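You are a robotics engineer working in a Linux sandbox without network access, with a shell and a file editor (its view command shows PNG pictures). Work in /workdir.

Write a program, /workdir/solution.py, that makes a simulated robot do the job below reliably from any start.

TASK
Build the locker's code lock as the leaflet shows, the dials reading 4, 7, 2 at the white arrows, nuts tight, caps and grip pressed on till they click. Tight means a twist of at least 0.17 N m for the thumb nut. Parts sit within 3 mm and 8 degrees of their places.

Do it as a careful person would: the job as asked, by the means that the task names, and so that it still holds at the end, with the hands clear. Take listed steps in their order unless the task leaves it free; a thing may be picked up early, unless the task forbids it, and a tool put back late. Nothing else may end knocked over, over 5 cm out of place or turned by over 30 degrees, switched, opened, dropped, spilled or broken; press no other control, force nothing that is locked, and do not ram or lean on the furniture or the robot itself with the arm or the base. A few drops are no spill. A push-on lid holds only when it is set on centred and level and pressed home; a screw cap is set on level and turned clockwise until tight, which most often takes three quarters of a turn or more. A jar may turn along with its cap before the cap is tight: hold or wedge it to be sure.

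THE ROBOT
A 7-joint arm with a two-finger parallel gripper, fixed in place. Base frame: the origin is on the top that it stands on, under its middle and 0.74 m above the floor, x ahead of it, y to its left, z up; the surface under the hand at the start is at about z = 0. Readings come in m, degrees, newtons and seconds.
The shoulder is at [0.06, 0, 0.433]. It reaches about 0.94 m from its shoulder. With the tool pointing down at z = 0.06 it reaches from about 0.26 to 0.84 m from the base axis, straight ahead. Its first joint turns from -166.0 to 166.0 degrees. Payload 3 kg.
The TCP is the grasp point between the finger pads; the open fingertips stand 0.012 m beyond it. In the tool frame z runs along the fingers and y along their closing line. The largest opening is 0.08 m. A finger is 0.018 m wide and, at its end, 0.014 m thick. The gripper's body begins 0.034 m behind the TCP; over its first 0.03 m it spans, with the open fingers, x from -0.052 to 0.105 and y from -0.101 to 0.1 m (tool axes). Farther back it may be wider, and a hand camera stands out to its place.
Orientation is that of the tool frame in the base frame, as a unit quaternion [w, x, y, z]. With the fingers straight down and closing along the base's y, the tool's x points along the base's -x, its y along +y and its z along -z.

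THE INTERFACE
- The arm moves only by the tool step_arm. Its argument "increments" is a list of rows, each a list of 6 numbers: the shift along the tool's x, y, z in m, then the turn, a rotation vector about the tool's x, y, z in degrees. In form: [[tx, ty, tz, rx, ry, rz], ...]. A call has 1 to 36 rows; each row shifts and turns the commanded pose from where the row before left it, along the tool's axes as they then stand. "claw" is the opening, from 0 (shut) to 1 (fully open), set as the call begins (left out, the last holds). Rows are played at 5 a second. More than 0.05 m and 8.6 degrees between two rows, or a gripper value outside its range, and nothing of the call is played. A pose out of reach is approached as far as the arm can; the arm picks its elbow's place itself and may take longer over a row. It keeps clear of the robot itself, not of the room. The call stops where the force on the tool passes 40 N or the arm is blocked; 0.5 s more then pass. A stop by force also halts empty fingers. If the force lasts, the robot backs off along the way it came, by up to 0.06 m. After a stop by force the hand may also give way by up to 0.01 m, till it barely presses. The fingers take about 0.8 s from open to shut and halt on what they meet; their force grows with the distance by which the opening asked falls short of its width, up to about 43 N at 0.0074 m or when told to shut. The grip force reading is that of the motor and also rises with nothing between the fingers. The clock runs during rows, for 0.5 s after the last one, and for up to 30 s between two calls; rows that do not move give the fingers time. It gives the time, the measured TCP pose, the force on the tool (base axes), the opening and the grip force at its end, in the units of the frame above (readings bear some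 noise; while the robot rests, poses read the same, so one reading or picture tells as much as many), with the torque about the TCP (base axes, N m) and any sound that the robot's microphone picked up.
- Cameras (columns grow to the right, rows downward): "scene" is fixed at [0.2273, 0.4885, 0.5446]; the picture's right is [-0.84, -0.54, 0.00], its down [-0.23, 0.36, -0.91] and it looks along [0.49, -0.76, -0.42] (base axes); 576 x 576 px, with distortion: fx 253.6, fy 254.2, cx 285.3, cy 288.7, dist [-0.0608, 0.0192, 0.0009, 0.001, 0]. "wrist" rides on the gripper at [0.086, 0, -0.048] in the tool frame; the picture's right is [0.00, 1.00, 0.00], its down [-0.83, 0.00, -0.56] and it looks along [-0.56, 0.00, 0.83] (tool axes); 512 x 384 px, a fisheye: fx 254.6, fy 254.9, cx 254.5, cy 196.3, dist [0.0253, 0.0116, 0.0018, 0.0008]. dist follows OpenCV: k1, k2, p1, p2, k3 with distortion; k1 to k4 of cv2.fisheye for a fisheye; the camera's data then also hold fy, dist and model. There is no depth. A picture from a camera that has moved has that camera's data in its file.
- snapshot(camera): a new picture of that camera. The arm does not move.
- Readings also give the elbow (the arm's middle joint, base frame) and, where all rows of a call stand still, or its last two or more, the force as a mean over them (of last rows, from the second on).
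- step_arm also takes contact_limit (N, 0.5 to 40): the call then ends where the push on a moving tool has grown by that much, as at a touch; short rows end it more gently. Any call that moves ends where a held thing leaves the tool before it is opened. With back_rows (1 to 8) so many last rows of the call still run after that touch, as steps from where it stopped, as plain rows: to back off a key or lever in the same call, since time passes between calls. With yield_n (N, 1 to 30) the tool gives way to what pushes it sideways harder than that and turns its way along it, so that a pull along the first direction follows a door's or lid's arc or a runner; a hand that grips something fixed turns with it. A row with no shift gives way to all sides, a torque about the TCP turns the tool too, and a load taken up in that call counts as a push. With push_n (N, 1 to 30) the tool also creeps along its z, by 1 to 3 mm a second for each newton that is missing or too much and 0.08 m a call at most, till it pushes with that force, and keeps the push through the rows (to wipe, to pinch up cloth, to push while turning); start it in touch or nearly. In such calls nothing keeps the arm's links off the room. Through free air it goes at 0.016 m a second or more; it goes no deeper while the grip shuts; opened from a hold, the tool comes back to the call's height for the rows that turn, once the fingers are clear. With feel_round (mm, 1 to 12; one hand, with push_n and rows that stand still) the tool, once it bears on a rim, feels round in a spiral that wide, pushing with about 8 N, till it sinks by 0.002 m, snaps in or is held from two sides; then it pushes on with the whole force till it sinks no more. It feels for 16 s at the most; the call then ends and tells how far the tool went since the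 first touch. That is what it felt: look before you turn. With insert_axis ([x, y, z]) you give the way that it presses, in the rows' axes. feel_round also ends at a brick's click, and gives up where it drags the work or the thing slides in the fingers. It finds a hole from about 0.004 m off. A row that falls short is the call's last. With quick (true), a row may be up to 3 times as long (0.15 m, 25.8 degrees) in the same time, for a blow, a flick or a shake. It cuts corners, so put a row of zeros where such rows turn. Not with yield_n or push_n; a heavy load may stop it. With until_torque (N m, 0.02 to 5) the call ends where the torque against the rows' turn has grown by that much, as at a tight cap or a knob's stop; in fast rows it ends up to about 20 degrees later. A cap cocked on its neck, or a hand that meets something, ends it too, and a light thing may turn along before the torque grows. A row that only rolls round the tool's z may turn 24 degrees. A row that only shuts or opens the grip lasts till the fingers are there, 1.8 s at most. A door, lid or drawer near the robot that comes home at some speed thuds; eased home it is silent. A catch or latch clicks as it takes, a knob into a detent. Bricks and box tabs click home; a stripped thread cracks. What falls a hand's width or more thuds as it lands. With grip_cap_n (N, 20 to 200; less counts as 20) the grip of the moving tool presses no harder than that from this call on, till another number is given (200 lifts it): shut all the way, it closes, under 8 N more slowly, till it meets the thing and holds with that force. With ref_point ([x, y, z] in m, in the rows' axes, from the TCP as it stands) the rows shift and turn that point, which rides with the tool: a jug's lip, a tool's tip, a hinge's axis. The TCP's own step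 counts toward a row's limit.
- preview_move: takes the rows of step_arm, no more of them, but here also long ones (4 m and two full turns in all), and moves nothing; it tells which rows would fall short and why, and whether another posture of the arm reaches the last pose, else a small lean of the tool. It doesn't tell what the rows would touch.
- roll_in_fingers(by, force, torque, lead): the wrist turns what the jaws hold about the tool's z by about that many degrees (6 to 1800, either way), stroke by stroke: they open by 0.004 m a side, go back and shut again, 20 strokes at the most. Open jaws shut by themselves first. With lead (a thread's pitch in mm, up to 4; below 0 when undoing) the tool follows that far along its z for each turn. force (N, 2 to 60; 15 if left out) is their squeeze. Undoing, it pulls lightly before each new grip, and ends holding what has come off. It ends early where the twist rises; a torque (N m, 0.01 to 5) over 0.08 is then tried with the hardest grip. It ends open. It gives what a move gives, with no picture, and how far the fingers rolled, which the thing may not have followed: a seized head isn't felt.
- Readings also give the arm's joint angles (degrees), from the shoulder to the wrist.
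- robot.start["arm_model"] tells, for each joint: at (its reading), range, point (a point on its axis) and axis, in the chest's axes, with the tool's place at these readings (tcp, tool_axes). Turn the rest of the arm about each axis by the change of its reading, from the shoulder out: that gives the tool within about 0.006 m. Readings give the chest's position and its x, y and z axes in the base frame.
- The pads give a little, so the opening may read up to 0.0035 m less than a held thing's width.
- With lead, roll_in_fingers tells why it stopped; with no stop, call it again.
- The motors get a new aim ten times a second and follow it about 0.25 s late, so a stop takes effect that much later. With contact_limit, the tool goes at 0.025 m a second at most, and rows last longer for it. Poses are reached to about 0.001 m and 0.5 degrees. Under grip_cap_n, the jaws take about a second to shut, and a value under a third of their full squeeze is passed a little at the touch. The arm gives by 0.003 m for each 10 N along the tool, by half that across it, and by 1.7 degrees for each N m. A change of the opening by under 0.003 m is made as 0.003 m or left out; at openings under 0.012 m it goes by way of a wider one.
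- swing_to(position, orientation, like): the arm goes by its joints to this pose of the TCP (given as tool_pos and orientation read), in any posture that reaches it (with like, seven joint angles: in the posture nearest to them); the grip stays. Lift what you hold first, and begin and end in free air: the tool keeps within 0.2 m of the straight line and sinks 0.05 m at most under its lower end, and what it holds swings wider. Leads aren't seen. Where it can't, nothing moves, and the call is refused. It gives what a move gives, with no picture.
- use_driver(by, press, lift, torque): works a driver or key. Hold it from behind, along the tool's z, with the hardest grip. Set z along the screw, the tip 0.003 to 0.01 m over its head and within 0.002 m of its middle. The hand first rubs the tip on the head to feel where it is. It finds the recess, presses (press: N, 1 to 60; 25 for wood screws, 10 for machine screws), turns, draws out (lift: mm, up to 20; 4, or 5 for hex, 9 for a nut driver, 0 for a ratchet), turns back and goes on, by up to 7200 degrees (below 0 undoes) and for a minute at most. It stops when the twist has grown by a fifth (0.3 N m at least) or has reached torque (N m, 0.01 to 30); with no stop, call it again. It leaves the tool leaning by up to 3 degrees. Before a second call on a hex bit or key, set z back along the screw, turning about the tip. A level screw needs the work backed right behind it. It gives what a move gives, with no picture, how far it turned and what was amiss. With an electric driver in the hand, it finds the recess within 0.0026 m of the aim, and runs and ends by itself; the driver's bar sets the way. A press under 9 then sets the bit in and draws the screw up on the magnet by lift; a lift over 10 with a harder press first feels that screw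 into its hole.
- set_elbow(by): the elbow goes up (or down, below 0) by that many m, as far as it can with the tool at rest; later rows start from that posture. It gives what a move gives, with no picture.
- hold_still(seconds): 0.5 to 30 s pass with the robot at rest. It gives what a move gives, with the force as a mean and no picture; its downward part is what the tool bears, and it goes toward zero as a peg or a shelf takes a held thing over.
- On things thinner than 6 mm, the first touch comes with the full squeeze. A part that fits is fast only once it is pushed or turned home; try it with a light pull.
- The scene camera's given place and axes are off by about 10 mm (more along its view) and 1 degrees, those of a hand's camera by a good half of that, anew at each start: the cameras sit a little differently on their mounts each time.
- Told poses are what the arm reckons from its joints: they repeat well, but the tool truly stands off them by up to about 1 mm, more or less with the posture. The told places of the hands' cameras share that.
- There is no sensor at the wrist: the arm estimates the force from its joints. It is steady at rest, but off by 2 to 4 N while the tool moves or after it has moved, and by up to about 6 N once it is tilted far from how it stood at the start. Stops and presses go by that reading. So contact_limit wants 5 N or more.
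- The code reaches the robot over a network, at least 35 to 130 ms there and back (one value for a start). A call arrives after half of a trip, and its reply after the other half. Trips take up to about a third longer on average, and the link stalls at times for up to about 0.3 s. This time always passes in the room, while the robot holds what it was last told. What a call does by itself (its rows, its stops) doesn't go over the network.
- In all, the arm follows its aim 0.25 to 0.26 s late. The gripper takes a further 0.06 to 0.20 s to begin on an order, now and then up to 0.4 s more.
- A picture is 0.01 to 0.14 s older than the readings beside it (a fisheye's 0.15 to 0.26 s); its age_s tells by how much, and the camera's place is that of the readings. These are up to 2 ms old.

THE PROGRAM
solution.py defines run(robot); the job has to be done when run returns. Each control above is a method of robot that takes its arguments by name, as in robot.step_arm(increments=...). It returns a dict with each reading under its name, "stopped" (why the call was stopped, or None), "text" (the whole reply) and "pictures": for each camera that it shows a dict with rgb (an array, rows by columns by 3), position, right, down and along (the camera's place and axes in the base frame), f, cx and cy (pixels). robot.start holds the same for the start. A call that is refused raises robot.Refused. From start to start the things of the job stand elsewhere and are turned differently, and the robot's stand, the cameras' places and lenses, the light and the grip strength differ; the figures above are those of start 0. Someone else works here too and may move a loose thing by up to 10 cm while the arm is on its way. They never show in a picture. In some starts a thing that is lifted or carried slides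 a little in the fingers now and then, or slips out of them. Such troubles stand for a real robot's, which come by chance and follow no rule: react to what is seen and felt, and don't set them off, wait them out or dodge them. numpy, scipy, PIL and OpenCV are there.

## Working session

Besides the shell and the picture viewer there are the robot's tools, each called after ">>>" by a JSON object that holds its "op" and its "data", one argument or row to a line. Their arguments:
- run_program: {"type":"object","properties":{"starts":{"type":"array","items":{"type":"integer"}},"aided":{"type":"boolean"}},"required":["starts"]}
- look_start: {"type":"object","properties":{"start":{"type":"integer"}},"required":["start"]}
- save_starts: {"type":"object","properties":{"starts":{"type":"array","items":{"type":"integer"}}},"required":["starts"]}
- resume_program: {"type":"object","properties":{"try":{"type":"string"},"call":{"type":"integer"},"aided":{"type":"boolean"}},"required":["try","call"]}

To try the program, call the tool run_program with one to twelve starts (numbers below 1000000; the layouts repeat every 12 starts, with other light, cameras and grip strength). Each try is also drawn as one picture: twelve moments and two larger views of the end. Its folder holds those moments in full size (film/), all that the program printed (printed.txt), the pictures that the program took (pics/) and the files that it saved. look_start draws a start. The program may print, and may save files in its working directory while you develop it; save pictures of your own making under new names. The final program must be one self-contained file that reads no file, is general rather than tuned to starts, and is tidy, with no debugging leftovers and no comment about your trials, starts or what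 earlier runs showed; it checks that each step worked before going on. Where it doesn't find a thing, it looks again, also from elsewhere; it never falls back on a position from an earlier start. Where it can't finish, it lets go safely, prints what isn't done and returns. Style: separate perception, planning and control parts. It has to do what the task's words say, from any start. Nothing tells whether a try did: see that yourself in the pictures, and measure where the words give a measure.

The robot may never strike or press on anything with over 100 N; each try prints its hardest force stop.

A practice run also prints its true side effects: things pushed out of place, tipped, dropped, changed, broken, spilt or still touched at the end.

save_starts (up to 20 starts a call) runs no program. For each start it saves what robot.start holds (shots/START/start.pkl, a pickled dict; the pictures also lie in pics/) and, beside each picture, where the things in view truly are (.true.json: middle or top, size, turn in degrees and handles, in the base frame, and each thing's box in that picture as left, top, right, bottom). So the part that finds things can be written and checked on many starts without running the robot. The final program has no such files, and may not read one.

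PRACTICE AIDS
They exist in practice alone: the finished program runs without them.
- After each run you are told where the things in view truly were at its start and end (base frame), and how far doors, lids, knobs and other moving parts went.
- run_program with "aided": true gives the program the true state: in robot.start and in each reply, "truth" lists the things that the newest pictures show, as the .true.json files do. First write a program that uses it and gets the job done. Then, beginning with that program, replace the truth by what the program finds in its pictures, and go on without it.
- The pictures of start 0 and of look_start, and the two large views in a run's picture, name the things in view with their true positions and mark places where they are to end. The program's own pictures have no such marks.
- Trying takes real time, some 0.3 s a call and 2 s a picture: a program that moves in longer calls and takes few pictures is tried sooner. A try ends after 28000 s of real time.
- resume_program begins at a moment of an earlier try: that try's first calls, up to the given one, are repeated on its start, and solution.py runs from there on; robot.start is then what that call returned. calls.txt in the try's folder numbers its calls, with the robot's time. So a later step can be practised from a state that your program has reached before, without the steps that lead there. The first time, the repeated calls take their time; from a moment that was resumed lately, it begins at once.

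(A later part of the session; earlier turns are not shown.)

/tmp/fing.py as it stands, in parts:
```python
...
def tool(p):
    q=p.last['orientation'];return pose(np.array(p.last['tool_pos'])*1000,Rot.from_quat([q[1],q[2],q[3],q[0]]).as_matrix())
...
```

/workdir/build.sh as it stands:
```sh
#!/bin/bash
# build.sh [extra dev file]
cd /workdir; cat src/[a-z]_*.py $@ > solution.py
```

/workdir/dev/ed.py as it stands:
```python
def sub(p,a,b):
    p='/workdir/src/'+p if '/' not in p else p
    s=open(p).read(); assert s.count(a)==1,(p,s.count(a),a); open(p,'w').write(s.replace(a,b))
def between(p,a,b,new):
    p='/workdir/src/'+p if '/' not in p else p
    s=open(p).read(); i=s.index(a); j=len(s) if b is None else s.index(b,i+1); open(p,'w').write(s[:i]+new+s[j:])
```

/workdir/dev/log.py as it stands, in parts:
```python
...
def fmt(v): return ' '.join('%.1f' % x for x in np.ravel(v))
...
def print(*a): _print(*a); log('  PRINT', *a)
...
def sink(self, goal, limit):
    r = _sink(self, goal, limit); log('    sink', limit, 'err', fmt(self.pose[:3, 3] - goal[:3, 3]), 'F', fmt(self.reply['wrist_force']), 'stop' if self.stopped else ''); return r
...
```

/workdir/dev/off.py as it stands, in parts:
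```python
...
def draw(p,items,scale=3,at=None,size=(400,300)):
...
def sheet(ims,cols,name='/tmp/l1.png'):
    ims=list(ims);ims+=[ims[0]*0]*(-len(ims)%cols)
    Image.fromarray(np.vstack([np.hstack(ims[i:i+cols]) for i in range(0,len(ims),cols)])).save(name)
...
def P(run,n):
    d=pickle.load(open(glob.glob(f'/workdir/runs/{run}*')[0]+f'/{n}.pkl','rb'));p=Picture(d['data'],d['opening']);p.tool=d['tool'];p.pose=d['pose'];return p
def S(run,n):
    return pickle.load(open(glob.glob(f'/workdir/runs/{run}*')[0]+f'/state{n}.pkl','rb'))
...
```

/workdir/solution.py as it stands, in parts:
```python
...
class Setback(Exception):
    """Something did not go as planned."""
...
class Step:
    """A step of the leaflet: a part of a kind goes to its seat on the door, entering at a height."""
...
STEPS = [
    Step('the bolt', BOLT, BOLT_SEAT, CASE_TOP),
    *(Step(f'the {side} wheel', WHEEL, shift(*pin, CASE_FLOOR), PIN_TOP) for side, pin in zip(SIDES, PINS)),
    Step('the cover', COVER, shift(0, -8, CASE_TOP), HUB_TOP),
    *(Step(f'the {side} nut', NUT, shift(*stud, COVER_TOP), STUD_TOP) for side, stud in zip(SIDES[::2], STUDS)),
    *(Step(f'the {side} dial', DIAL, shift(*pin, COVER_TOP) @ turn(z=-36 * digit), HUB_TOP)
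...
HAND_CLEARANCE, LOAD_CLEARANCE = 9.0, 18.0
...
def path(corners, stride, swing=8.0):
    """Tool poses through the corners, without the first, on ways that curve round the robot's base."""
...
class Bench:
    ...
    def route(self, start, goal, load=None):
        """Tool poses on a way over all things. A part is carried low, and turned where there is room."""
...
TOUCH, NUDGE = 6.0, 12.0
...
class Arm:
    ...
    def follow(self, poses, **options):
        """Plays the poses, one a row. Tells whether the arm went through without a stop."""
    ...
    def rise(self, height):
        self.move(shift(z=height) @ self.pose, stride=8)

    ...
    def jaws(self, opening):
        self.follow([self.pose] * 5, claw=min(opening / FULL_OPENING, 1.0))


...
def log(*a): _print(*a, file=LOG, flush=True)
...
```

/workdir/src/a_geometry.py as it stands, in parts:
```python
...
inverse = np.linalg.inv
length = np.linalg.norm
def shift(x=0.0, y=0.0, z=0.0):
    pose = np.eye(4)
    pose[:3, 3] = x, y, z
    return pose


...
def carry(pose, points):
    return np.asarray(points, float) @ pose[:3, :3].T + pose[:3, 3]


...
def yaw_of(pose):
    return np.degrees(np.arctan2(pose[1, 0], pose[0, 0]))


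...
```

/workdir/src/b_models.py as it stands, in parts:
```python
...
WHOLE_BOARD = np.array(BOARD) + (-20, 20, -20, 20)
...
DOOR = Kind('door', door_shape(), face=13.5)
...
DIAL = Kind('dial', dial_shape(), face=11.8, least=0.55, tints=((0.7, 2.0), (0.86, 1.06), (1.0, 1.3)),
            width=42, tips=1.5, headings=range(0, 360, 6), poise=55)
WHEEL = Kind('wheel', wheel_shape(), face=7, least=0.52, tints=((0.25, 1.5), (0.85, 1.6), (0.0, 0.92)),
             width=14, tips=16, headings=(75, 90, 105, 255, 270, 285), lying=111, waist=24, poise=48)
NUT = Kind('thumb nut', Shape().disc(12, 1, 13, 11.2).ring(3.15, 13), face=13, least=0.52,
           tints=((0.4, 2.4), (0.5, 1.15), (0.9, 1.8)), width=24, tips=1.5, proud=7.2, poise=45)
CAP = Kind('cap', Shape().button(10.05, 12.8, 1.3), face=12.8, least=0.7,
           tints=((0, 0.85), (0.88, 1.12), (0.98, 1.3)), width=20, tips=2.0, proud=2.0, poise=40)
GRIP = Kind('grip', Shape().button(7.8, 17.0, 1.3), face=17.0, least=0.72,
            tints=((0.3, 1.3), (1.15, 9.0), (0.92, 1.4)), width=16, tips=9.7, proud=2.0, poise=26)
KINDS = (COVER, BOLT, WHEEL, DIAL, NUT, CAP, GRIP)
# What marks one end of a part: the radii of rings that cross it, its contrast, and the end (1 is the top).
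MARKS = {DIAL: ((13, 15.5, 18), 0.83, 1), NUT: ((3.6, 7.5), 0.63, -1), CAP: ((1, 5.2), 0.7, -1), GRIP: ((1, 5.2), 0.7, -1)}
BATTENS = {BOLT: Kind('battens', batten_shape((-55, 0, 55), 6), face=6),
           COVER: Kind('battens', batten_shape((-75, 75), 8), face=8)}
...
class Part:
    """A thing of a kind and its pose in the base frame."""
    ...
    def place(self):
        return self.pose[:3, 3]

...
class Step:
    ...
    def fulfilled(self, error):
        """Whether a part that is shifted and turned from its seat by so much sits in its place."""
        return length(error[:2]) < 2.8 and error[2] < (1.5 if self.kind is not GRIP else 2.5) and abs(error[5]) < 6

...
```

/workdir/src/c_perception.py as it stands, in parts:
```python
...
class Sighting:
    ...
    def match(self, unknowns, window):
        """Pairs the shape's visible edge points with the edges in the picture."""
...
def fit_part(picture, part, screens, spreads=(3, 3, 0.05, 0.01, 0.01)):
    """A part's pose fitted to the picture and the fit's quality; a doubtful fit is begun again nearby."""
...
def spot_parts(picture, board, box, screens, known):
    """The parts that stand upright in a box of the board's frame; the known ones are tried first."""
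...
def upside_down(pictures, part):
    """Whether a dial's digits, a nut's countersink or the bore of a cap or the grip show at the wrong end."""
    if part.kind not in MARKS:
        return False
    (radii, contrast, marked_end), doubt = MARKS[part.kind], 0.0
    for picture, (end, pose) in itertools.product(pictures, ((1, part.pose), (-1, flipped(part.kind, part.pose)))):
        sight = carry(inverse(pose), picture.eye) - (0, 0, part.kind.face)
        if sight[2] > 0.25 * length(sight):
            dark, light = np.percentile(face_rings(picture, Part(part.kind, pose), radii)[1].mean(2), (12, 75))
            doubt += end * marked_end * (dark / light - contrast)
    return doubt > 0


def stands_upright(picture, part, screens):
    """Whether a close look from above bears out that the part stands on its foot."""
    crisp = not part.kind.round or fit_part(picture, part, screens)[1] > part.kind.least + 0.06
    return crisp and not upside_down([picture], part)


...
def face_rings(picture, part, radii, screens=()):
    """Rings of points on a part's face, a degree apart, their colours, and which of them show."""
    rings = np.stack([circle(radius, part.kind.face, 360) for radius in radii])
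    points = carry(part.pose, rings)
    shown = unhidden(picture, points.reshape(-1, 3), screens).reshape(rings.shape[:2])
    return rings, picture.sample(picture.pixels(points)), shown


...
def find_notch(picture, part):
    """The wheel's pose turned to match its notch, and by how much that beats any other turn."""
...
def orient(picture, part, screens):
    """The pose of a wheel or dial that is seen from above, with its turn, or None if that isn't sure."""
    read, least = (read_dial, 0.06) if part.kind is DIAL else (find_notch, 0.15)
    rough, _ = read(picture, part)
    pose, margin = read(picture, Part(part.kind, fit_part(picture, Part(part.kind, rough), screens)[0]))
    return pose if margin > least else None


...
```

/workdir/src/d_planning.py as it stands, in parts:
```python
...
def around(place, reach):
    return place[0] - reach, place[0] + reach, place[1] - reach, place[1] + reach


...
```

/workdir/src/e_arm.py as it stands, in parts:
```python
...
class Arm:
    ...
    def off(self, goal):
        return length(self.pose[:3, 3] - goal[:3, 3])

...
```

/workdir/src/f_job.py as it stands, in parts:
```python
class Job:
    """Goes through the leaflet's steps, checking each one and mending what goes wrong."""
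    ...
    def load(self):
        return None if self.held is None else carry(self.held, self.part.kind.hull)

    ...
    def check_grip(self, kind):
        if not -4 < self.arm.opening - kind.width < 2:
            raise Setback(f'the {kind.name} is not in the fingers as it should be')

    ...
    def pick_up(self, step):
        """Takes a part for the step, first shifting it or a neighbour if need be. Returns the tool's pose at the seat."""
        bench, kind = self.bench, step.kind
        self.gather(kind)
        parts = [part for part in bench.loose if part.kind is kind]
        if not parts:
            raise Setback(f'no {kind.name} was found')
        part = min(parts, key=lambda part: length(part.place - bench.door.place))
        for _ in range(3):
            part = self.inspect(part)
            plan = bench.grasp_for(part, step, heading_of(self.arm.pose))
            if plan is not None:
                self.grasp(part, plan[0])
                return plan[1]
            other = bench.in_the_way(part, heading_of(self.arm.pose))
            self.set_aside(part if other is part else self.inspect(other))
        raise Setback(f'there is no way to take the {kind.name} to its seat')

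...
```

View /workdir/runs/033_start60/film.png

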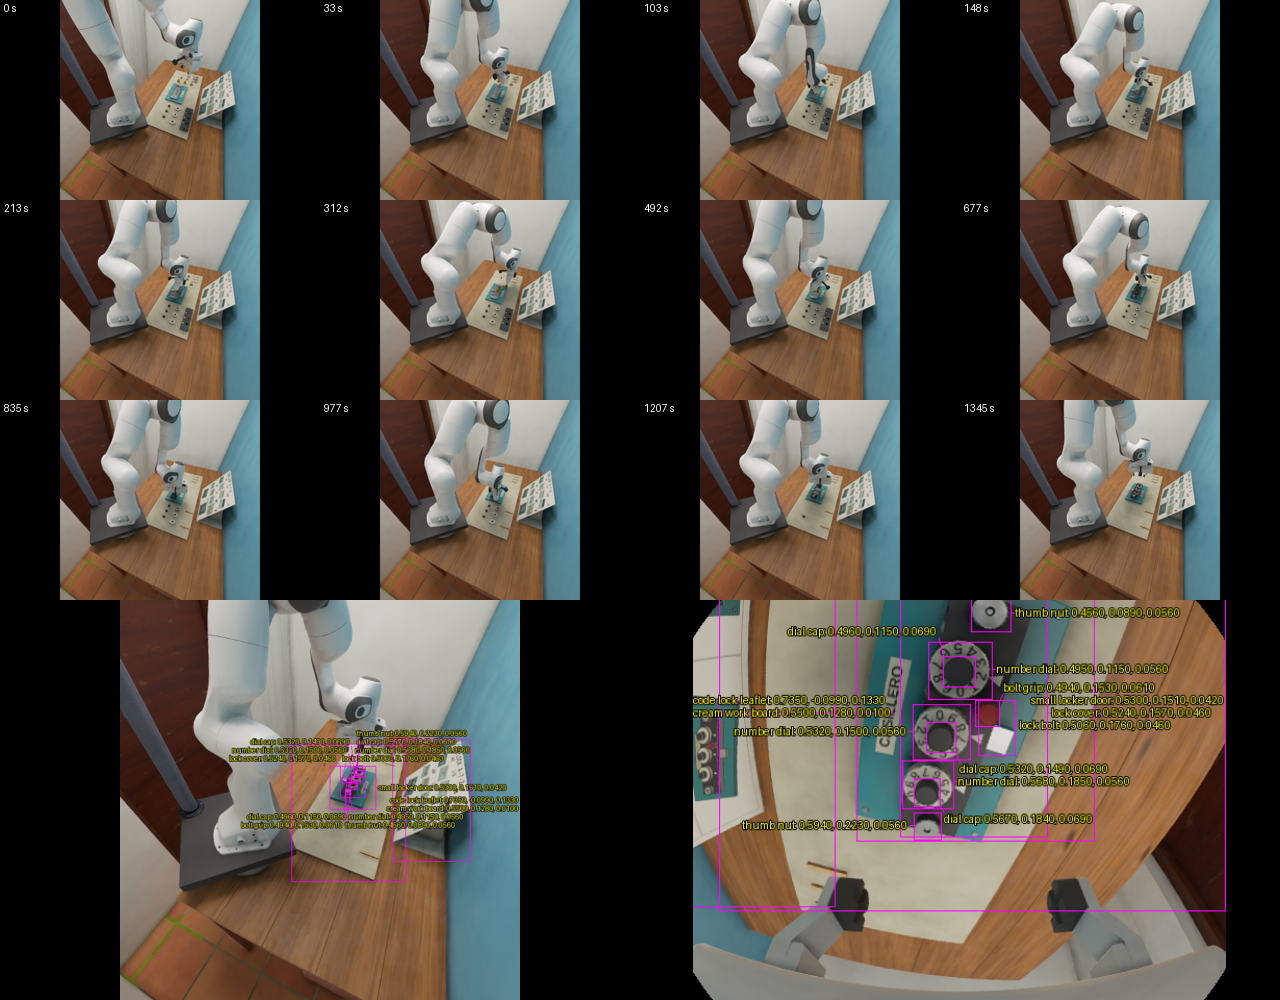

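```bash
cd /workdir && grep -n "STEP 6" -A 14 runs/033_start61/log.txt | grep -v rolls | cut -c1-170 | head -64; echo; grep -n "STEP 13" -A 32 runs/033_start55/log.txt | cut -c1-150 | head -48
```

```text
129:STEP 6 the right nut call~297 t 545.7
130-  pic 36 inspect c299 J 9 65 3 73 -20 30 -136
131-    fit stands_upright 0.0 0.0 0.0 -0.0 0.0 0.0 q 0.93
132-    ASIDE thumb nut
133-  pic 37 grasp c301 J -1 83 16 49 -24 26 -173
134-    fit fit_standing -0.2 -0.1 0.8 0.0 -0.0 0.0 q 0.67
135-    sink 6.0 err 0.1 0.3 0.1 F 0.2 0.1 0.8 
136-    sink 6.0 err 0.6 0.6 3.8 F 0.5 -1.2 3.3 stop
137-  pic 38 inspect c313 J 17 63 -13 72 5 59 -34
138-    fit stands_upright 0.0 -0.0 0.0 -0.0 -0.0 0.0 q 0.57
139-  pic 39 examine c315 J 11 47 -8 103 11 31 -46
140-  pic 40 examine c319 J 1 45 2 106 -2 29 -158
141-  pic 41 examine c323 J 4 46 -3 104 4 30 77
142-    FALLEN thumb nut 3 -151.1 148.6 6.1 tilt 2 q 0.65
143-  PRINT a thumb nut has fallen and is taken up again
--
149:STEP 6 the right nut call~335 t 637.2
150-  pic 42 inspect c337 J 13 60 -6 76 -4 56 -34
151-    fit stands_upright -0.0 -0.0 0.0 0.0 -0.0 -0.0 q 0.66
152-  pic 43 examine c339 J 3 46 -0 103 1 30 -43
153-  pic 44 examine c343 J 1 45 2 107 -2 29 -162
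154-  pic 45 examine c347 J 4 46 -3 104 4 30 73
155-    FALLEN thumb nut 3 -149.3 149.8 6.1 tilt 2 q 0.67
156-  PRINT a thumb nut has fallen and is taken up again
157-    WAYUP thumb nut -149.3 149.8 6.1 tilt 2 o38 692.3 23.2 26.7 h-50(rel -52) lean 0 -> 691.5 2.9 27.2 h-54(rel -55) lean 0 tilt 2
158-    sink 6.0 err -0.1 -0.9 -0.2 F 1.8 0.4 1.8 
159-    sink 6.0 err 0.3 -0.2 2.3 F -0.7 0.9 2.9 stop
160-  SETBACK the thumb nut does not stand where it was seen
161-  PRINT the right nut: the thumb nut does not stand where it was seen
162:STEP 6 the right nut call~357 t 690.9
163-  pic 46 inspect c361 J 2 66 -2 64 0 65 -5
164-    fit stands_upright 0.0 0.0 -0.0 0.0 -0.0 -0.0 q 0.92
165-  pic 47 grasp c365 J 2 52 -2 101 4 26 62
166-    fit fit_standing -0.4 -0.1 0.3 0.0 -0.0 0.0 q 0.78
167-    sink 6.0 err 0.5 0.1 0.4 F 0.9 0.8 4.0 
168-  pic 48 aim c372 J 2 31 16 141 -43 13 -12
169-    held -0.0 -0.0 13.9 change -0.1 0.1 -0.1 0.0 0.1 0.0 q 0.86
170-    see_door -0.1 -0.0 0.0 0.0 0.0 0.1 q 0.84
171-    sink 6.0 err 1.0 0.5 13.4 F 1.6 0.1 0.5 stop
172-    sink 12.0 err -0.4 -0.2 8.6 F 0.6 0.8 1.3 stop
173-  pic 49 screw_on c382 J 25 29 1 144 -2 7 -44
174-    see_door 0.2 0.3 0.2 0.0 0.0 0.1 q 0.84
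175-    sink 6.0 err -0.5 -0.3 -0.2 F -0.1 0.3 1.6 

301:STEP 13 the grip call~614 t 1138.8
302-  pic 76 inspect c616 J 30 24 2 155 -27 16 2
303-    fit stands_upright -0.0 -0.0 0.0 0.0 -0.0 0.0 q 0.96
304-  pic 77 grasp c619 J 44 36 -18 169 -25 -25 -5
305-    fit fit_standing -0.1 0.1 0.4 -0.0 -0.0 0.0 q 0.92
306-    sink 6.0 err 0.3 -0.6 0.6 F 2.2 -0.2 -0.9 
307-  pic 78 aim c625 J -7 36 16 127 -28 21 -39
308-    held -0.3 0.0 22.2 change -0.0 0.0 -0.1 -0.0 -0.0 -0.0 q 0.81
309-    see_door 0.3 0.6 -0.0 0.0 -0.0 0.0 q 0.98
310-    post -0.4 0.4 -0.0 0.0 0.0 -0.0
311-    sink 6.0 err -0.3 0.4 3.5 F 2.1 -0.6 0.2 stop
312-    sink 6.0 err 0.5 -0.4 4.0 F 1.7 -2.1 0.3 stop
313-    push 18.0 {} 0.9 0.2 -0.5 F -2.6 -4.1 18.0
314-    !! t1180 None ['heard: snap'] op 0.0 at 576.8 116.7 82.0
315-    push 30.0 {} 0.4 0.3 -1.0 F -7.3 -4.2 29.5
316-    push 6.0 {} -0.1 0.0 0.2 F 1.8 -1.8 6.5
317-  pic 79 see_seated c641 J -8 33 19 127 -26 24 -40
318-    see_door 0.2 0.1 -0.1 -0.0 -0.0 -0.1 q 0.94
319-    fit see_seated 0.5 -0.2 2.5 0.0 0.0 -0.0 q 0.94
320-    fit see_seated 0.5 -0.2 1.5 0.0 0.0 -0.0 q 0.94
321-    fit see_seated 0.5 -0.3 0.7 0.0 0.0 -0.0 q 0.95
322-  pic 80 see_seated c645 J 12 28 0 133 -1 19 -179
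323-    see_door 0.0 -0.6 -0.0 -0.0 -0.0 0.0 q 0.97
324-    fit see_seated 2.5 1.8 3.2 -0.0 0.0 -0.0 q 0.82
325-    fit see_seated 2.5 1.8 2.2 -0.0 0.0 -0.0 q 0.83
326-    fit see_seated 2.5 1.8 1.2 -0.0 0.0 -0.0 q 0.82
327-  pic 81 see_seated c649 J 14 30 0 128 0 21 -59
328-    see_door -0.1 0.2 -0.1 -0.0 -0.0 0.1 q 0.97
329-    fit see_seated 0.4 -0.2 2.5 0.0 0.0 -0.0 q 0.92
330-    fit see_seated 0.3 -0.3 1.5 0.0 0.0 -0.0 q 0.92
331-    fit see_seated 0.3 -0.4 0.6 0.0 -0.0 -0.0 q 0.92
332-  SETBACK the grip is not seen in its place
333-  PRINT the grip: the grip is not seen in its place
334:STEP 13 the grip call~650 t 1202.4
335-  pic 82 see_seated c652 J 15 30 -0 128 -0 21 -58
336-    see_door 0.0 -0.0 -0.0 -0.0 -0.0 0.0 q 0.97
337-    fit see_seated 0.5 -0.1 2.4 0.0 0.0 -0.0 q 0.95
338-    fit see_seated 0.5 -0.1 1.5 0.0 0.0 -0.0 q 0.95
339-    fit see_seated 0.5 -0.1 0.5 0.0 0.0 -0.0 q 0.95
340-  pic 83 see_seated c655 J 14 30 0 128 0 21 -59
341-    see_door 0.2 0.2 -0.0 -0.0 -0.0 -0.0 q 0.97
342-    fit see_seated 0.4 -0.0 2.3 0.0 0.0 -0.0 q 0.95
343-    fit see_seated 0.4 0.0 1.3 0.0 0.0 -0.0 q 0.95
344-    fit see_seated 0.4 -0.1 0.4 0.0 0.0 -0.0 q 0.95
345-STEP 7 the left dial call~655 t 1207.5
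346-  pic 84 see_seated c657 J 35 32 -8 125 -11 35 -35
347-    see_door -0.1 0.2 -0.1 -0.0 -0.0 0.0 q 0.95
348-    fit see_seated 0.8 -0.3 0.5 -0.0 0.0 0.0 q 0.90
```

```bash
cd /workdir && awk '/STEP 2 /{f=1} /STEP 3 /{f=0} f' runs/033_start59/log.txt | cut -c1-130 | head -80; awk '/STEP 3 /{f=1} /STEP 4 /{f=0} f' runs/033_start60/log.txt | cut -c1-150 | sed -n 22,50p
```

```text
STEP 2 the middle wheel call~72 t 149.6
  pic 19 inspect c74 J 92 46 -9 108 -20 26 -76
    orient 0.1 0.0 0.0 0.0 -0.0 49.0
  pic 20 grasp c78 J 73 49 2 104 -4 27 -151
    fit fit_standing -0.1 -0.2 -0.1 -0.0 0.0 -0.0 q 0.75
    sink 6.0 err 0.3 -0.5 -0.5 F -0.5 -0.8 1.7 
  pic 21 aim c84 J 72 26 -5 141 11 13 -124
    held 0.2 -0.0 27.7 change -0.1 -0.1 0.1 0.0 -0.0 -0.0 q 0.68
    see_door 0.2 0.3 0.4 -0.0 -0.0 -0.0 q 0.89
    facing -1.7
    sink 6.0 err 0.2 0.1 9.8 F 0.1 -0.6 2.2 stop
    sink 12.0 err 0.4 0.1 9.4 F -0.3 -1.0 2.0 stop
    sink 6.0 err 0.5 -0.2 9.3 F -0.7 -0.1 0.7 stop
    sink 6.0 err 0.2 -0.0 9.3 F -1.5 -1.0 1.6 stop
    sink 6.0 err -0.8 -0.1 9.4 F -0.8 -1.0 2.1 stop
    sink 6.0 err -0.4 0.2 9.5 F -2.5 -0.8 0.9 stop
    sink 6.0 err 1.1 -0.1 9.3 F -1.7 -0.5 1.3 stop
    sink 6.0 err -1.6 0.1 9.3 F -3.7 -2.2 3.3 stop
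    sink 6.0 err -0.1 0.8 9.3 F -2.1 1.7 1.1 stop
    sink 6.0 err -0.2 -1.3 9.0 F -3.0 -2.5 2.3 stop
    !! t206 stopped in row 12: it sank and bears again, or is held from two sides; the commanded pose is now the measured one [] o
    push 12.0 {'feel_round': 4} 0.0 -0.3 -0.1 F -1.2 -0.9 0.2
  pic 22 aim c108 J 67 26 -2 141 5 13 -118
    held 0.2 -0.2 27.9 change -0.0 -0.1 -0.1 0.0 -0.0 -0.0 q 0.75
    see_door -0.4 0.4 0.0 0.0 -0.0 0.0 q 0.90
    facing -2.3
    sink 6.0 err -0.5 -0.4 28.0 F 0.0 0.1 -0.8 stop
    sink 12.0 err -0.5 -0.3 9.0 F -0.5 -1.3 0.3 stop
    sink 6.0 err -0.6 -0.1 8.9 F -2.8 -3.4 2.7 stop
    sink 6.0 err -0.7 -0.3 9.1 F -3.7 -3.4 3.5 stop
    sink 6.0 err -0.7 -0.4 9.0 F -1.3 -0.3 1.5 stop
    sink 6.0 err -0.1 -0.3 8.9 F -1.2 -0.6 0.8 stop
    sink 6.0 err 0.7 0.1 9.1 F 0.6 -1.6 4.1 stop
    sink 6.0 err -1.6 0.1 9.0 F -3.3 -2.7 1.5 stop
    sink 6.0 err -0.3 1.0 9.2 F -5.1 -1.3 0.9 stop
    sink 6.0 err -0.3 -1.3 9.0 F -4.2 -4.1 1.4 stop
    push 12.0 {'feel_round': 4} -2.5 -1.7 0.4 F 11.3 -2.8 6.7
  SETBACK the middle wheel would not go in
  PRINT the middle wheel: the middle wheel would not go in
    sink 6.0 err -0.0 0.1 3.7 F -1.3 0.5 2.0 stop
STEP 2 the middle wheel call~135 t 263.1
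  pic 23 inspect c137 J 95 47 -13 108 -13 25 -82
    orient -0.2 0.1 0.0 0.0 -0.0 22.0
  pic 24 grasp c139 J 67 50 7 102 -11 28 -121
    fit fit_standing 0.2 -0.2 -0.1 -0.0 0.0 0.0 q 0.77
    sink 6.0 err -0.4 0.5 -0.2 F -3.1 0.1 1.4 
  pic 25 aim c145 J 61 26 2 141 -5 13 -111
    held 0.2 0.0 27.6 change -0.1 -0.2 -0.1 0.0 -0.0 -0.0 q 0.68
    see_door 1.6 -1.7 -0.0 0.0 -0.0 -0.1 q 0.89
    facing -2.4
    sink 6.0 err 0.0 -0.2 1.6 F -0.6 -0.9 2.0 stop
  pic 26 see_seated c154 J 96 30 -23 144 -36 6 -68
    see_door 0.0 -0.3 -0.5 -0.0 -0.0 -0.1 q 0.89
    fit see_seated -0.4 -0.2 -0.2 -0.0 -0.0 0.0 q 0.72
    orient 0.1 -0.0 -0.0 -0.0 0.0 2.0
    sink 6.0 err 0.2 -0.3 3.2 F -0.4 0.1 0.5 stop
  pic 34 inspect c163 J 17 57 -4 82 -6 53 -31
    orient 0.0 0.0 0.0 0.0 0.0 -1.0
  pic 35 grasp c167 J 9 48 -2 107 3 26 52
    fit fit_standing 0.2 0.1 -0.3 -0.0 0.0 0.0 q 0.77
    sink 6.0 err -0.2 -0.0 0.0 F 0.1 0.5 0.6 
  pic 36 aim c173 J 17 24 -2 144 4 11 57
    held -0.1 0.1 27.9 change -0.2 0.0 -0.4 -0.0 -0.0 -0.3 q 0.62
    see_door 0.4 0.4 -0.1 0.0 0.1 0.0 q 0.86
    facing -3.4
    !! t373 stopped in row 5: the held thing left the tool; the commanded pose is now the measured one [] op 0.0 at 495.1 113.2 88.0
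    sink 6.0 err 0.2 -0.3 33.5 F 0.5 1.3 1.3 stop
    sink 12.0 err 0.5 -0.4 29.8 F -0.1 1.7 1.5 stop
    sink 6.0 err -0.5 0.2 29.8 F 0.3 0.1 1.2 stop
  SETBACK the wheel is not in the fingers as it should be
  PRINT the right wheel: the wheel is not in the fingers as it should be
STEP 3 the right wheel call~180 t 377.7
  pic 37 search c182 J 16 16 -4 143 4 20 55
  pic 38 search c186 J 14 21 -0 146 -0 12 -60
    FALLEN wheel 2 49.6 2.3 34.3 tilt 1 q 0.76
  pic 39 examine c188 J 15 24 0 144 0 13 -58
  pic 40 examine c192 J 14 23 0 146 -1 11 -177
  pic 41 examine c196 J 15 24 -1 144 2 12 59
    FALLEN wheel 3 49.6 2.2 34.2 tilt 1 q 0.71
  PRINT a wheel has fallen and is taken up again
    WAYUP wheel 49.6 2.2 34.2 tilt 1 o28 495.2 113.8 54.2 h-53(rel -68) lean 0 -> 583.8 -6.3 36.3 h-80(rel -79) lean 0 tilt 1
    sink 6.0 err -0.1 0.0 0.4 F -0.1 1.1 0.7 
    sink 6.0 err 0.8 0.4 3.9 F -0.6 0.4 -0.2 stop
  pic 42 inspect c209 J 1 35 -3 148 -7 -18 -175
```

```bash
cd /workdir && cat > /tmp/v.py <<'E'
exec(open('/workdir/dev/off.py').read())
ims=[]
st=S('033_start61',6); board=st[2]
for n,xy in ((38,(-151,148.6)),(42,(-149.3,149.8)),(46,(-149,170))):
    p=P('033_start61','p%d'%n)
    f=[q for q in spot_parts(p,board,around(xy,60),[],[]) if q.kind is NUT]
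    part=f[0] if f else Part(NUT,board@shift(*xy))
    d,li=np.percentile(face_rings(p,part,MARKS[NUT][0])[1].mean(2),(12,75))
    print(n,len(f),fit_part(p,part,[])[1],d/li,carry(inverse(board),part.place))
    ims.append(draw(p,[(NUT.shape,part.pose)],5,part.middle,(400,330)))
st=S('033_start59',2); board=st[2]
for n in (19,20,23):
    p=P('033_start59','p%d'%n)
    f=[q for q in spot_parts(p,board,WHOLE_BOARD,[(DOOR.shape,st[3])],[]) if q.kind is WHEEL]
    part=min(f,key=lambda q:length(q.place[:2]-(p.eye if n!=20 else p.tool[:3,3])[:2]))
    pose=orient(p,part,[]); print(n,find_notch(p,part)[1],pose is not None and yaw_of(pose),yaw_of(board))
    ims.append(draw(p,[(WHEEL.shape,pose if pose is not None else part.pose)],4,part.middle,(400,330)))
sheet(ims,3)
E
python3 /tmp/v.py; for d in runs/033* runs/030*; do awk '/STEP 13/{f=1} /STEP 7/{f=0} f&&/fit see_seated/{if(!n++)printf "%s/%s/%s ",$3,$4,$5}' $d/log.txt; done
```

```text
38 1 0.585032597880047 0.6599721226382769 [-151.55  148.11    0.  ]
42 1 0.6596053831857728 0.6210775442988449 [-149.57  149.38    0.  ]
46 1 0.9193711536906932 0.7923127244245217 [-151.16  170.3    -0.  ]
19 0.7651578704512013 -40.964572560271144 -89.96457296725622
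20 0.28201275126794656 125.03542722267802 -89.96457296725622
23 0.7536268874038108 -67.96457189210815 -89.96457296725622
1.8/1.3/2.9 -0.5/-0.1/1.4 -0.8/0.4/-1.3 0.5/-0.2/2.5 -0.1/-0.0/0.4 1.2/0.6/2.4 -0.4/0.8/0.6 -0.2/0.6/0.8 -0.0/0.3/1.4 -0.6/-0.3/0.0 -0.3/-0.8/2.3 0.2/-1.5/0.1 -0.2/1.1/0.6 1.6/0.8/1.8 0.3/1.1/1.7 0.2/0.3/1.7 
```

View /tmp/l1.png

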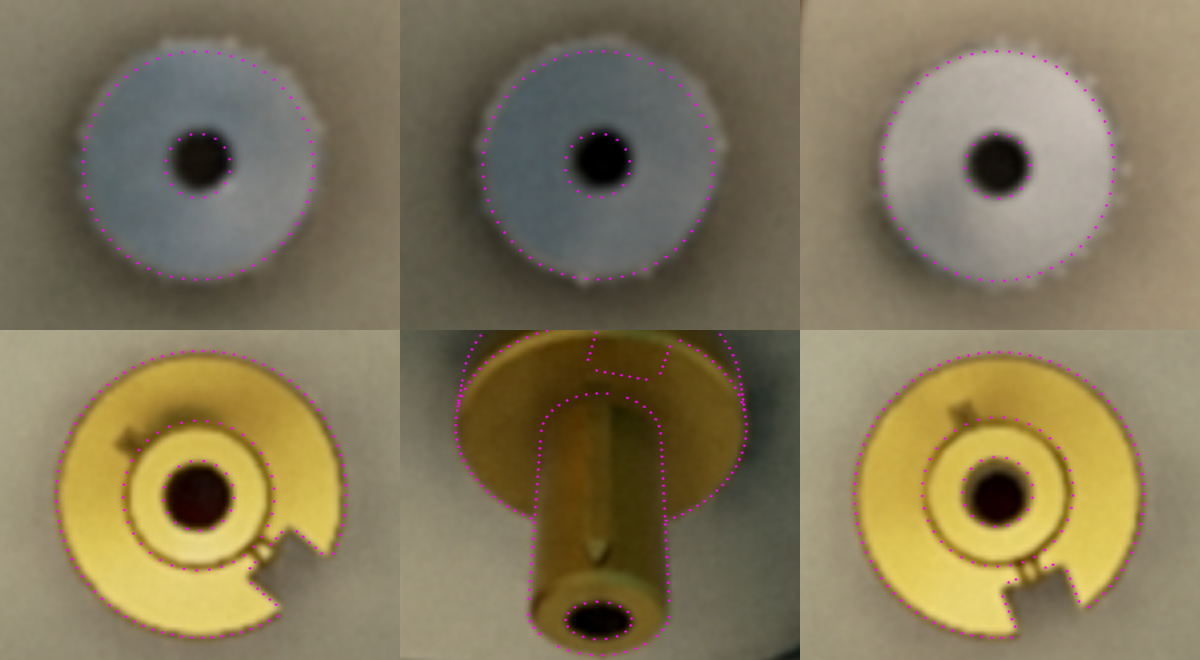

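```bash
cd /workdir && cat > /tmp/e.py <<'E'
exec(open('/workdir/dev/ed.py').read())
between('src/b_models.py', "# What marks one end", "BATTENS = ", """# The mark on one end of a part: rings that cross it, their percentage on it, its contrast, and the end (1 is the top).
MARKS = {DIAL: ((13, 15.5, 18), 12, 0.83, 1), NUT: ((3.6, 7.5), 25, 0.66, -1),
         CAP: ((1, 5.2), 25, 0.7, -1), GRIP: ((1, 5.2), 25, 0.7, -1)}
""")
sub('src/c_perception.py', "(radii, contrast, marked_end), doubt", "(radii, share, contrast, marked_end), doubt")
sub('src/c_perception.py', "radii)[1].mean(2), (12, 75))", "radii)[1].mean(2), (share, 75))")
sub('src/c_perception.py', "crisp = not part.kind.round or", "crisp = part.kind not in (CAP, GRIP) or")
sub('src/b_models.py', "error[2] < (1.5 if self.kind is not GRIP else 2.5)", "error[2] < (3.0 if self.kind is GRIP else 1.5)")
E
python3 /tmp/e.py
cat > /tmp/v.py <<'E'
exec(open('/workdir/dev/off.py').read())
res=[]
import re
for run in sorted(glob.glob('runs/033*'))+sorted(glob.glob('runs/030*'))+['runs/032_start50']:
    name=run.split('/')[1]; step=None
    for l in open(run+'/log.txt'):
        m=re.match(r'STEP (\d+)',l)
        if m: step=int(m.group(1))
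        m=re.match(r'\s+pic (\d+) (inspect|examine)',l)
        if m and step in (5,6):
            p=P(name,'p'+m.group(1)); st=S(name,step); c=carry(inverse(st[2]),p.eye)
            for part in [q for q in spot_parts(p,st[2],around(c,80),[(DOOR.shape,st[3])],[]) if q.kind is NUT][:1]:
                d,li=np.percentile(face_rings(p,part,MARKS[NUT][0])[1].mean(2),(25,75)); res.append((round(float(d/li),2),name[-2:],m.group(1)))
print(sorted(res)[:10],len(res))
E
python3 /tmp/v.py
./build.sh && cat > dev/unused.py <<'E'
import ast,re,collections
s=open('/workdir/solution.py').read(); t=ast.parse(s)
cnt=collections.Counter(re.findall(r'[A-Za-z_]\w*',s))
for n in ast.walk(t):
    if isinstance(n,(ast.FunctionDef,ast.ClassDef)) and cnt[n.name]<2: print('unused def',n.name)
    if isinstance(n,ast.FunctionDef):
        loads={x.id for x in ast.walk(n) if isinstance(x,ast.Name) and isinstance(x.ctx,ast.Load)}
        for a in n.args.args:
            if a.arg not in loads and a.arg!='self': print('unused arg',n.name,a.arg)
        for x in {x.id for x in ast.walk(n) if isinstance(x,ast.Name) and isinstance(x.ctx,ast.Store)}-loads-{'_'}: print('unused var',n.name,x)
for n in t.body:
    if isinstance(n,ast.Assign):
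        for x in ast.walk(n.targets[0]):
            if isinstance(x,ast.Name) and cnt[x.id]<2: print('unused const',x.id)
attrs=collections.Counter(x.attr for x in ast.walk(t) if isinstance(x,ast.Attribute) and isinstance(x.ctx,ast.Load))
for a in {x.attr for x in ast.walk(t) if isinstance(x,ast.Attribute) and isinstance(x.ctx,ast.Store)}:
    if not attrs[a]: print('unused attr',a)
L=s.splitlines(); print(len(L),'lines;',sum(len(l)>120 for l in L),'over 120; max',max(map(len,L)))
E
python3 dev/unused.py; sed -n 110,240p src/a_geometry.py
```

```text
[(0.55, '50', '110'), (0.74, '54', '34'), (0.81, '44', '43'), (0.81, '46', '42'), (0.81, '57', '40'), (0.81, '59', '49'), (0.81, '61', '39'), (0.81, '61', '40'), (0.82, '58', '31'), (0.82, '61', '41')] 57
unused def run
2113 lines; 32 over 120; max 132
        start, end = np.array(start, float), np.array(end, float)
        span = length(end - start)
        count = max(1, round(span / self.spacing))
        margin = min(0.8 / span, 0.3)
        along = margin + (1 - 2 * margin) * (np.arange(count)[:, None] + 0.5) / count
        return start + (end - start) * along, (end - start) / span

    def line(self, corners, face):
        """Edges in a face whose outward normal is given."""
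        for start, end in zip(corners[:-1], corners[1:]):
            self._add(*self._between(start, end), face, face, True)
        return self

    def outline(self, corners, z, bottom=None, sharp=True):
        """The edges of a level face, anticlockwise, and the foot of the walls under it."""
        for start, end in zip(corners[:-1], corners[1:]):
            points, tangent = self._between((*start, z), (*end, z))
            wall = (tangent[1], -tangent[0], 0)
            self._add(points, tangent, wall, (0, 0, 1), sharp)
            if bottom is not None:
                self._add(points + (0, 0, bottom - z), tangent, wall, (0, 0, -1), False)
        return self

    def ring(self, radius, z, at=(0, 0), slopes=((0, 1), (0, 1)), sharp=True, arc=(0, 360)):
        """A circular edge; slopes are the normals (outward, upward) of its two faces."""
        count = max(12, round(np.radians(arc[1] - arc[0]) * radius / self.spacing))
        outward = circle(1, 0, count, *arc)
        faces = [outward * out + (0, 0, up) for out, up in slopes]
        self._add(outward * radius + (*at, z), np.cross((0, 0, 1), outward), *faces, sharp)
        return self

    def barrel(self, radius, bottom, top, chamfer=0.0, at=(0, 0), arc=(0, 360)):
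        """An upright cylinder with a chamfered top."""
        self.barrels.append((*at, radius, bottom, top - chamfer))
        self.ring(radius, bottom, at, ((1, 0), (0, -1)), False, arc)
        if chamfer:
            self.ring(radius, top - chamfer, at, ((1, 0), (1, 1)), False, arc)
            return self.ring(radius - chamfer, top, at, ((1, 1), (0, 1)), False, arc)
        return self.ring(radius, top, at, ((1, 0), (0, 1)), True, arc)

    def button(self, radius, height, chamfer):
        """An upright cylinder that is chamfered at both ends."""
        self.barrels.append((0, 0, radius, chamfer, height - chamfer))
        for z, up in ((0, -1), (height, 1)):
            self.ring(radius, z - up * chamfer, slopes=((1, 0), (1, up)), sharp=False)
            self.ring(radius - chamfer, z, slopes=((1, up), (0, up)), sharp=False)
        return self

    def disc(self, radius, bottom, top, face_radius):
        """An upright cylinder whose upper face stands out clearly from its side."""
        self.barrels.append((0, 0, radius, bottom, top - 0.5))
        self.ring(radius, bottom, slopes=((1, 0), (0, -1)), sharp=False)
        return self.ring(face_radius, top, slopes=((1, 0), (0, 1)))

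    def block(self, x0, x1, y0, y1, z0, z1):
        self.blocks.append((np.array([x0, y0, z0], float), np.array([x1, y1, z1], float)))
        return self

    def edges(self, eye):
        """Points and directions of the edges that show from the eye."""
        facing = np.einsum('nfk,nk->nf', self.faces, eye - self.points) > 0
        shown = np.where(self.sharp, facing.any(1), facing[:, 0] != facing[:, 1])
        points, tangents = [self.points[shown]], [self.tangents[shown]]
        for x, y, radius, bottom, top in self.barrels:
            distance = np.hypot(eye[0] - x, eye[1] - y)
            if distance < 2 * radius:
                continue
            for side in (-1, 1):
                angle = np.arctan2(eye[1] - y, eye[0] - x) + side * np.arccos(radius / distance)
                foot = x + radius * np.cos(angle), y + radius * np.sin(angle)
                line, tangent = self._between((*foot, bottom), (*foot, top))
                points.append(line)
                tangents.append(np.broadcast_to(tangent, line.shape))
        points, tangents = np.vstack(points), np.vstack(tangents)
        seen = ~self.hides(eye, points, -0.3)
        return points[seen], tangents[seen]

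    def hides(self, eye, points, grow):
        """Which points lie behind the solids, grown by a margin, as seen from the eye."""
        rays = eye - points
        rays = np.where(np.abs(rays) < 1e-9, 1e-9, rays)
        hidden = np.zeros(len(points), bool)
        for low, high in self.blocks:
            one, other = (low - grow - points) / rays, (high + grow - points) / rays
            enter, leave = np.minimum(one, other).max(1), np.maximum(one, other).min(1)
            hidden |= np.maximum(enter, 0) < np.minimum(leave, 1)
        for x, y, radius, bottom, top in self.barrels:
            offsets = points[:, :2] - (x, y)
            a = (rays[:, :2] ** 2).sum(1)
            b = (offsets * rays[:, :2]).sum(1)
            root = np.sqrt(np.maximum(b * b - a * ((offsets ** 2).sum(1) - (radius + grow) ** 2), 0))
            one, other = (bottom - grow - points[:, 2]) / rays[:, 2], (top + grow - points[:, 2]) / rays[:, 2]
            enter = np.maximum((-b - root) / a, np.minimum(one, other))
            leave = np.minimum((-b + root) / a, np.maximum(one, other))
            hidden |= np.maximum(enter, 0) < np.minimum(leave, 1)
        return hidden

    def distance(self, points):
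        """How far each point lies outside the solids (below zero: inside)."""
        nearest = np.full(len(points), np.inf)
        beyond = [np.maximum(low - points, points - high) for low, high in self.blocks]
        for x, y, radius, bottom, top in self.barrels:
            beyond.append(np.c_[np.hypot(points[:, 0] - x, points[:, 1] - y) - radius,
                                np.maximum(bottom - points[:, 2], points[:, 2] - top)])
        for gaps in beyond:
            nearest = np.minimum(nearest, length(np.maximum(gaps, 0), axis=1) + np.minimum(gaps.max(1), 0))
        return nearest

    def tops(self, spacing):
        """Points along the upper edges of the solids, and more thinly over their upper faces."""
        def steps(low, high, step):
            return np.linspace(low, high, 1 + int(np.ceil((high - low) / step)))

        points = [circle(radius * share, top, max(8, int(6 * radius * share / spacing))) + (x, y, 0)
                  for x, y, radius, _, top in self.barrels for share in (1.0, 0.5)]
        for (x0, y0, _), (x1, y1, top) in self.blocks:
            for xs, ys in ((steps(x0, x1, spacing), (y0, y1)), ((x0, x1), steps(y0, y1, spacing)),
                           (steps(x0, x1, 3 * spacing), steps(y0, y1, 3 * spacing))):
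                points.append(list(itertools.product(xs, ys, [top])))
        return np.vstack(points)

    def corners(self):
        return np.array([corner for low, high in self.blocks for corner in itertools.product(*zip(low, high))])
```

```bash
cd /workdir && cat > /tmp/e.py <<'E'
exec(open('/workdir/dev/ed.py').read())
sub('src/f_job.py', """        for _ in range(3):
            if left > kind.proud + 1.5:
                left = arm.sink(deep, NUDGE) - 2
""", """        for _ in range(3):
            self.check_grip(kind)
            if left > kind.proud + 1.5:
                left = arm.sink(deep, NUDGE) - 2
""")
E
python3 /tmp/e.py; cat > dev/x13.py <<'E'

# practice only: lets go of parts at random points of their way, to exercise the recovery
X = {'job': None, 'left': None, 'plan': None, 'rng': None}
_init = Job.__init__
def init(self, robot):
    _init(self, robot); X['job'] = self
    rng = X['rng'] = np.random.default_rng(int(robot.start['pictures']['wrist']['rgb'].sum()) % 100003)
    groups = [[0, 4], [1, 2, 3], [5, 6], [7, 8, 9], [10, 11, 12], [13]]
    X['plan'] = {int(rng.choice(g)) for g in groups}
Job.__init__ = init
_aim = Job.aim
def aim(self, step, tool):
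    i = STEPS.index(step)
    if i in X['plan']:
        X['plan'].discard(i)
        goal = shift(z=step.rise + LOAD_CLEARANCE) @ tool
        rows = path([self.arm.pose, *self.bench.route(self.arm.pose, goal, self.load())], 35.0)
        near = [k for k, T in enumerate(rows) if length(T[:2, 3] - goal[:2, 3]) < 190] or [len(rows) - 1]
        k = int(X['rng'].choice(near))
        self.arm.follow(rows[:k + 1])
        log('  DROP', step.name, fmt(carry(inverse(self.bench.board), (self.arm.pose @ self.held)[:3, 3])))
        self.arm.follow([rows[min(k + 1, len(rows) - 1)]] * 3, claw=min(1, (self.arm.opening + 7) / 80))
        self.arm.rise(12); self.arm.jaws(0)
        raise Setback('dropped on purpose')
    return _aim(self, step, tool)
Job.aim = aim
Job.screw_on = lambda self, step: True
_ful = Step.fulfilled
Step.fulfilled = lambda self, e: length(e[:2]) < 2.8 and e[2] > 3 if self.kind is NUT else _ful(self, e)
E
./build.sh dev/log.py dev/x13.py && python3 -c "import solution" && cp -r src src_ctx8
```

```text
(no output)
```

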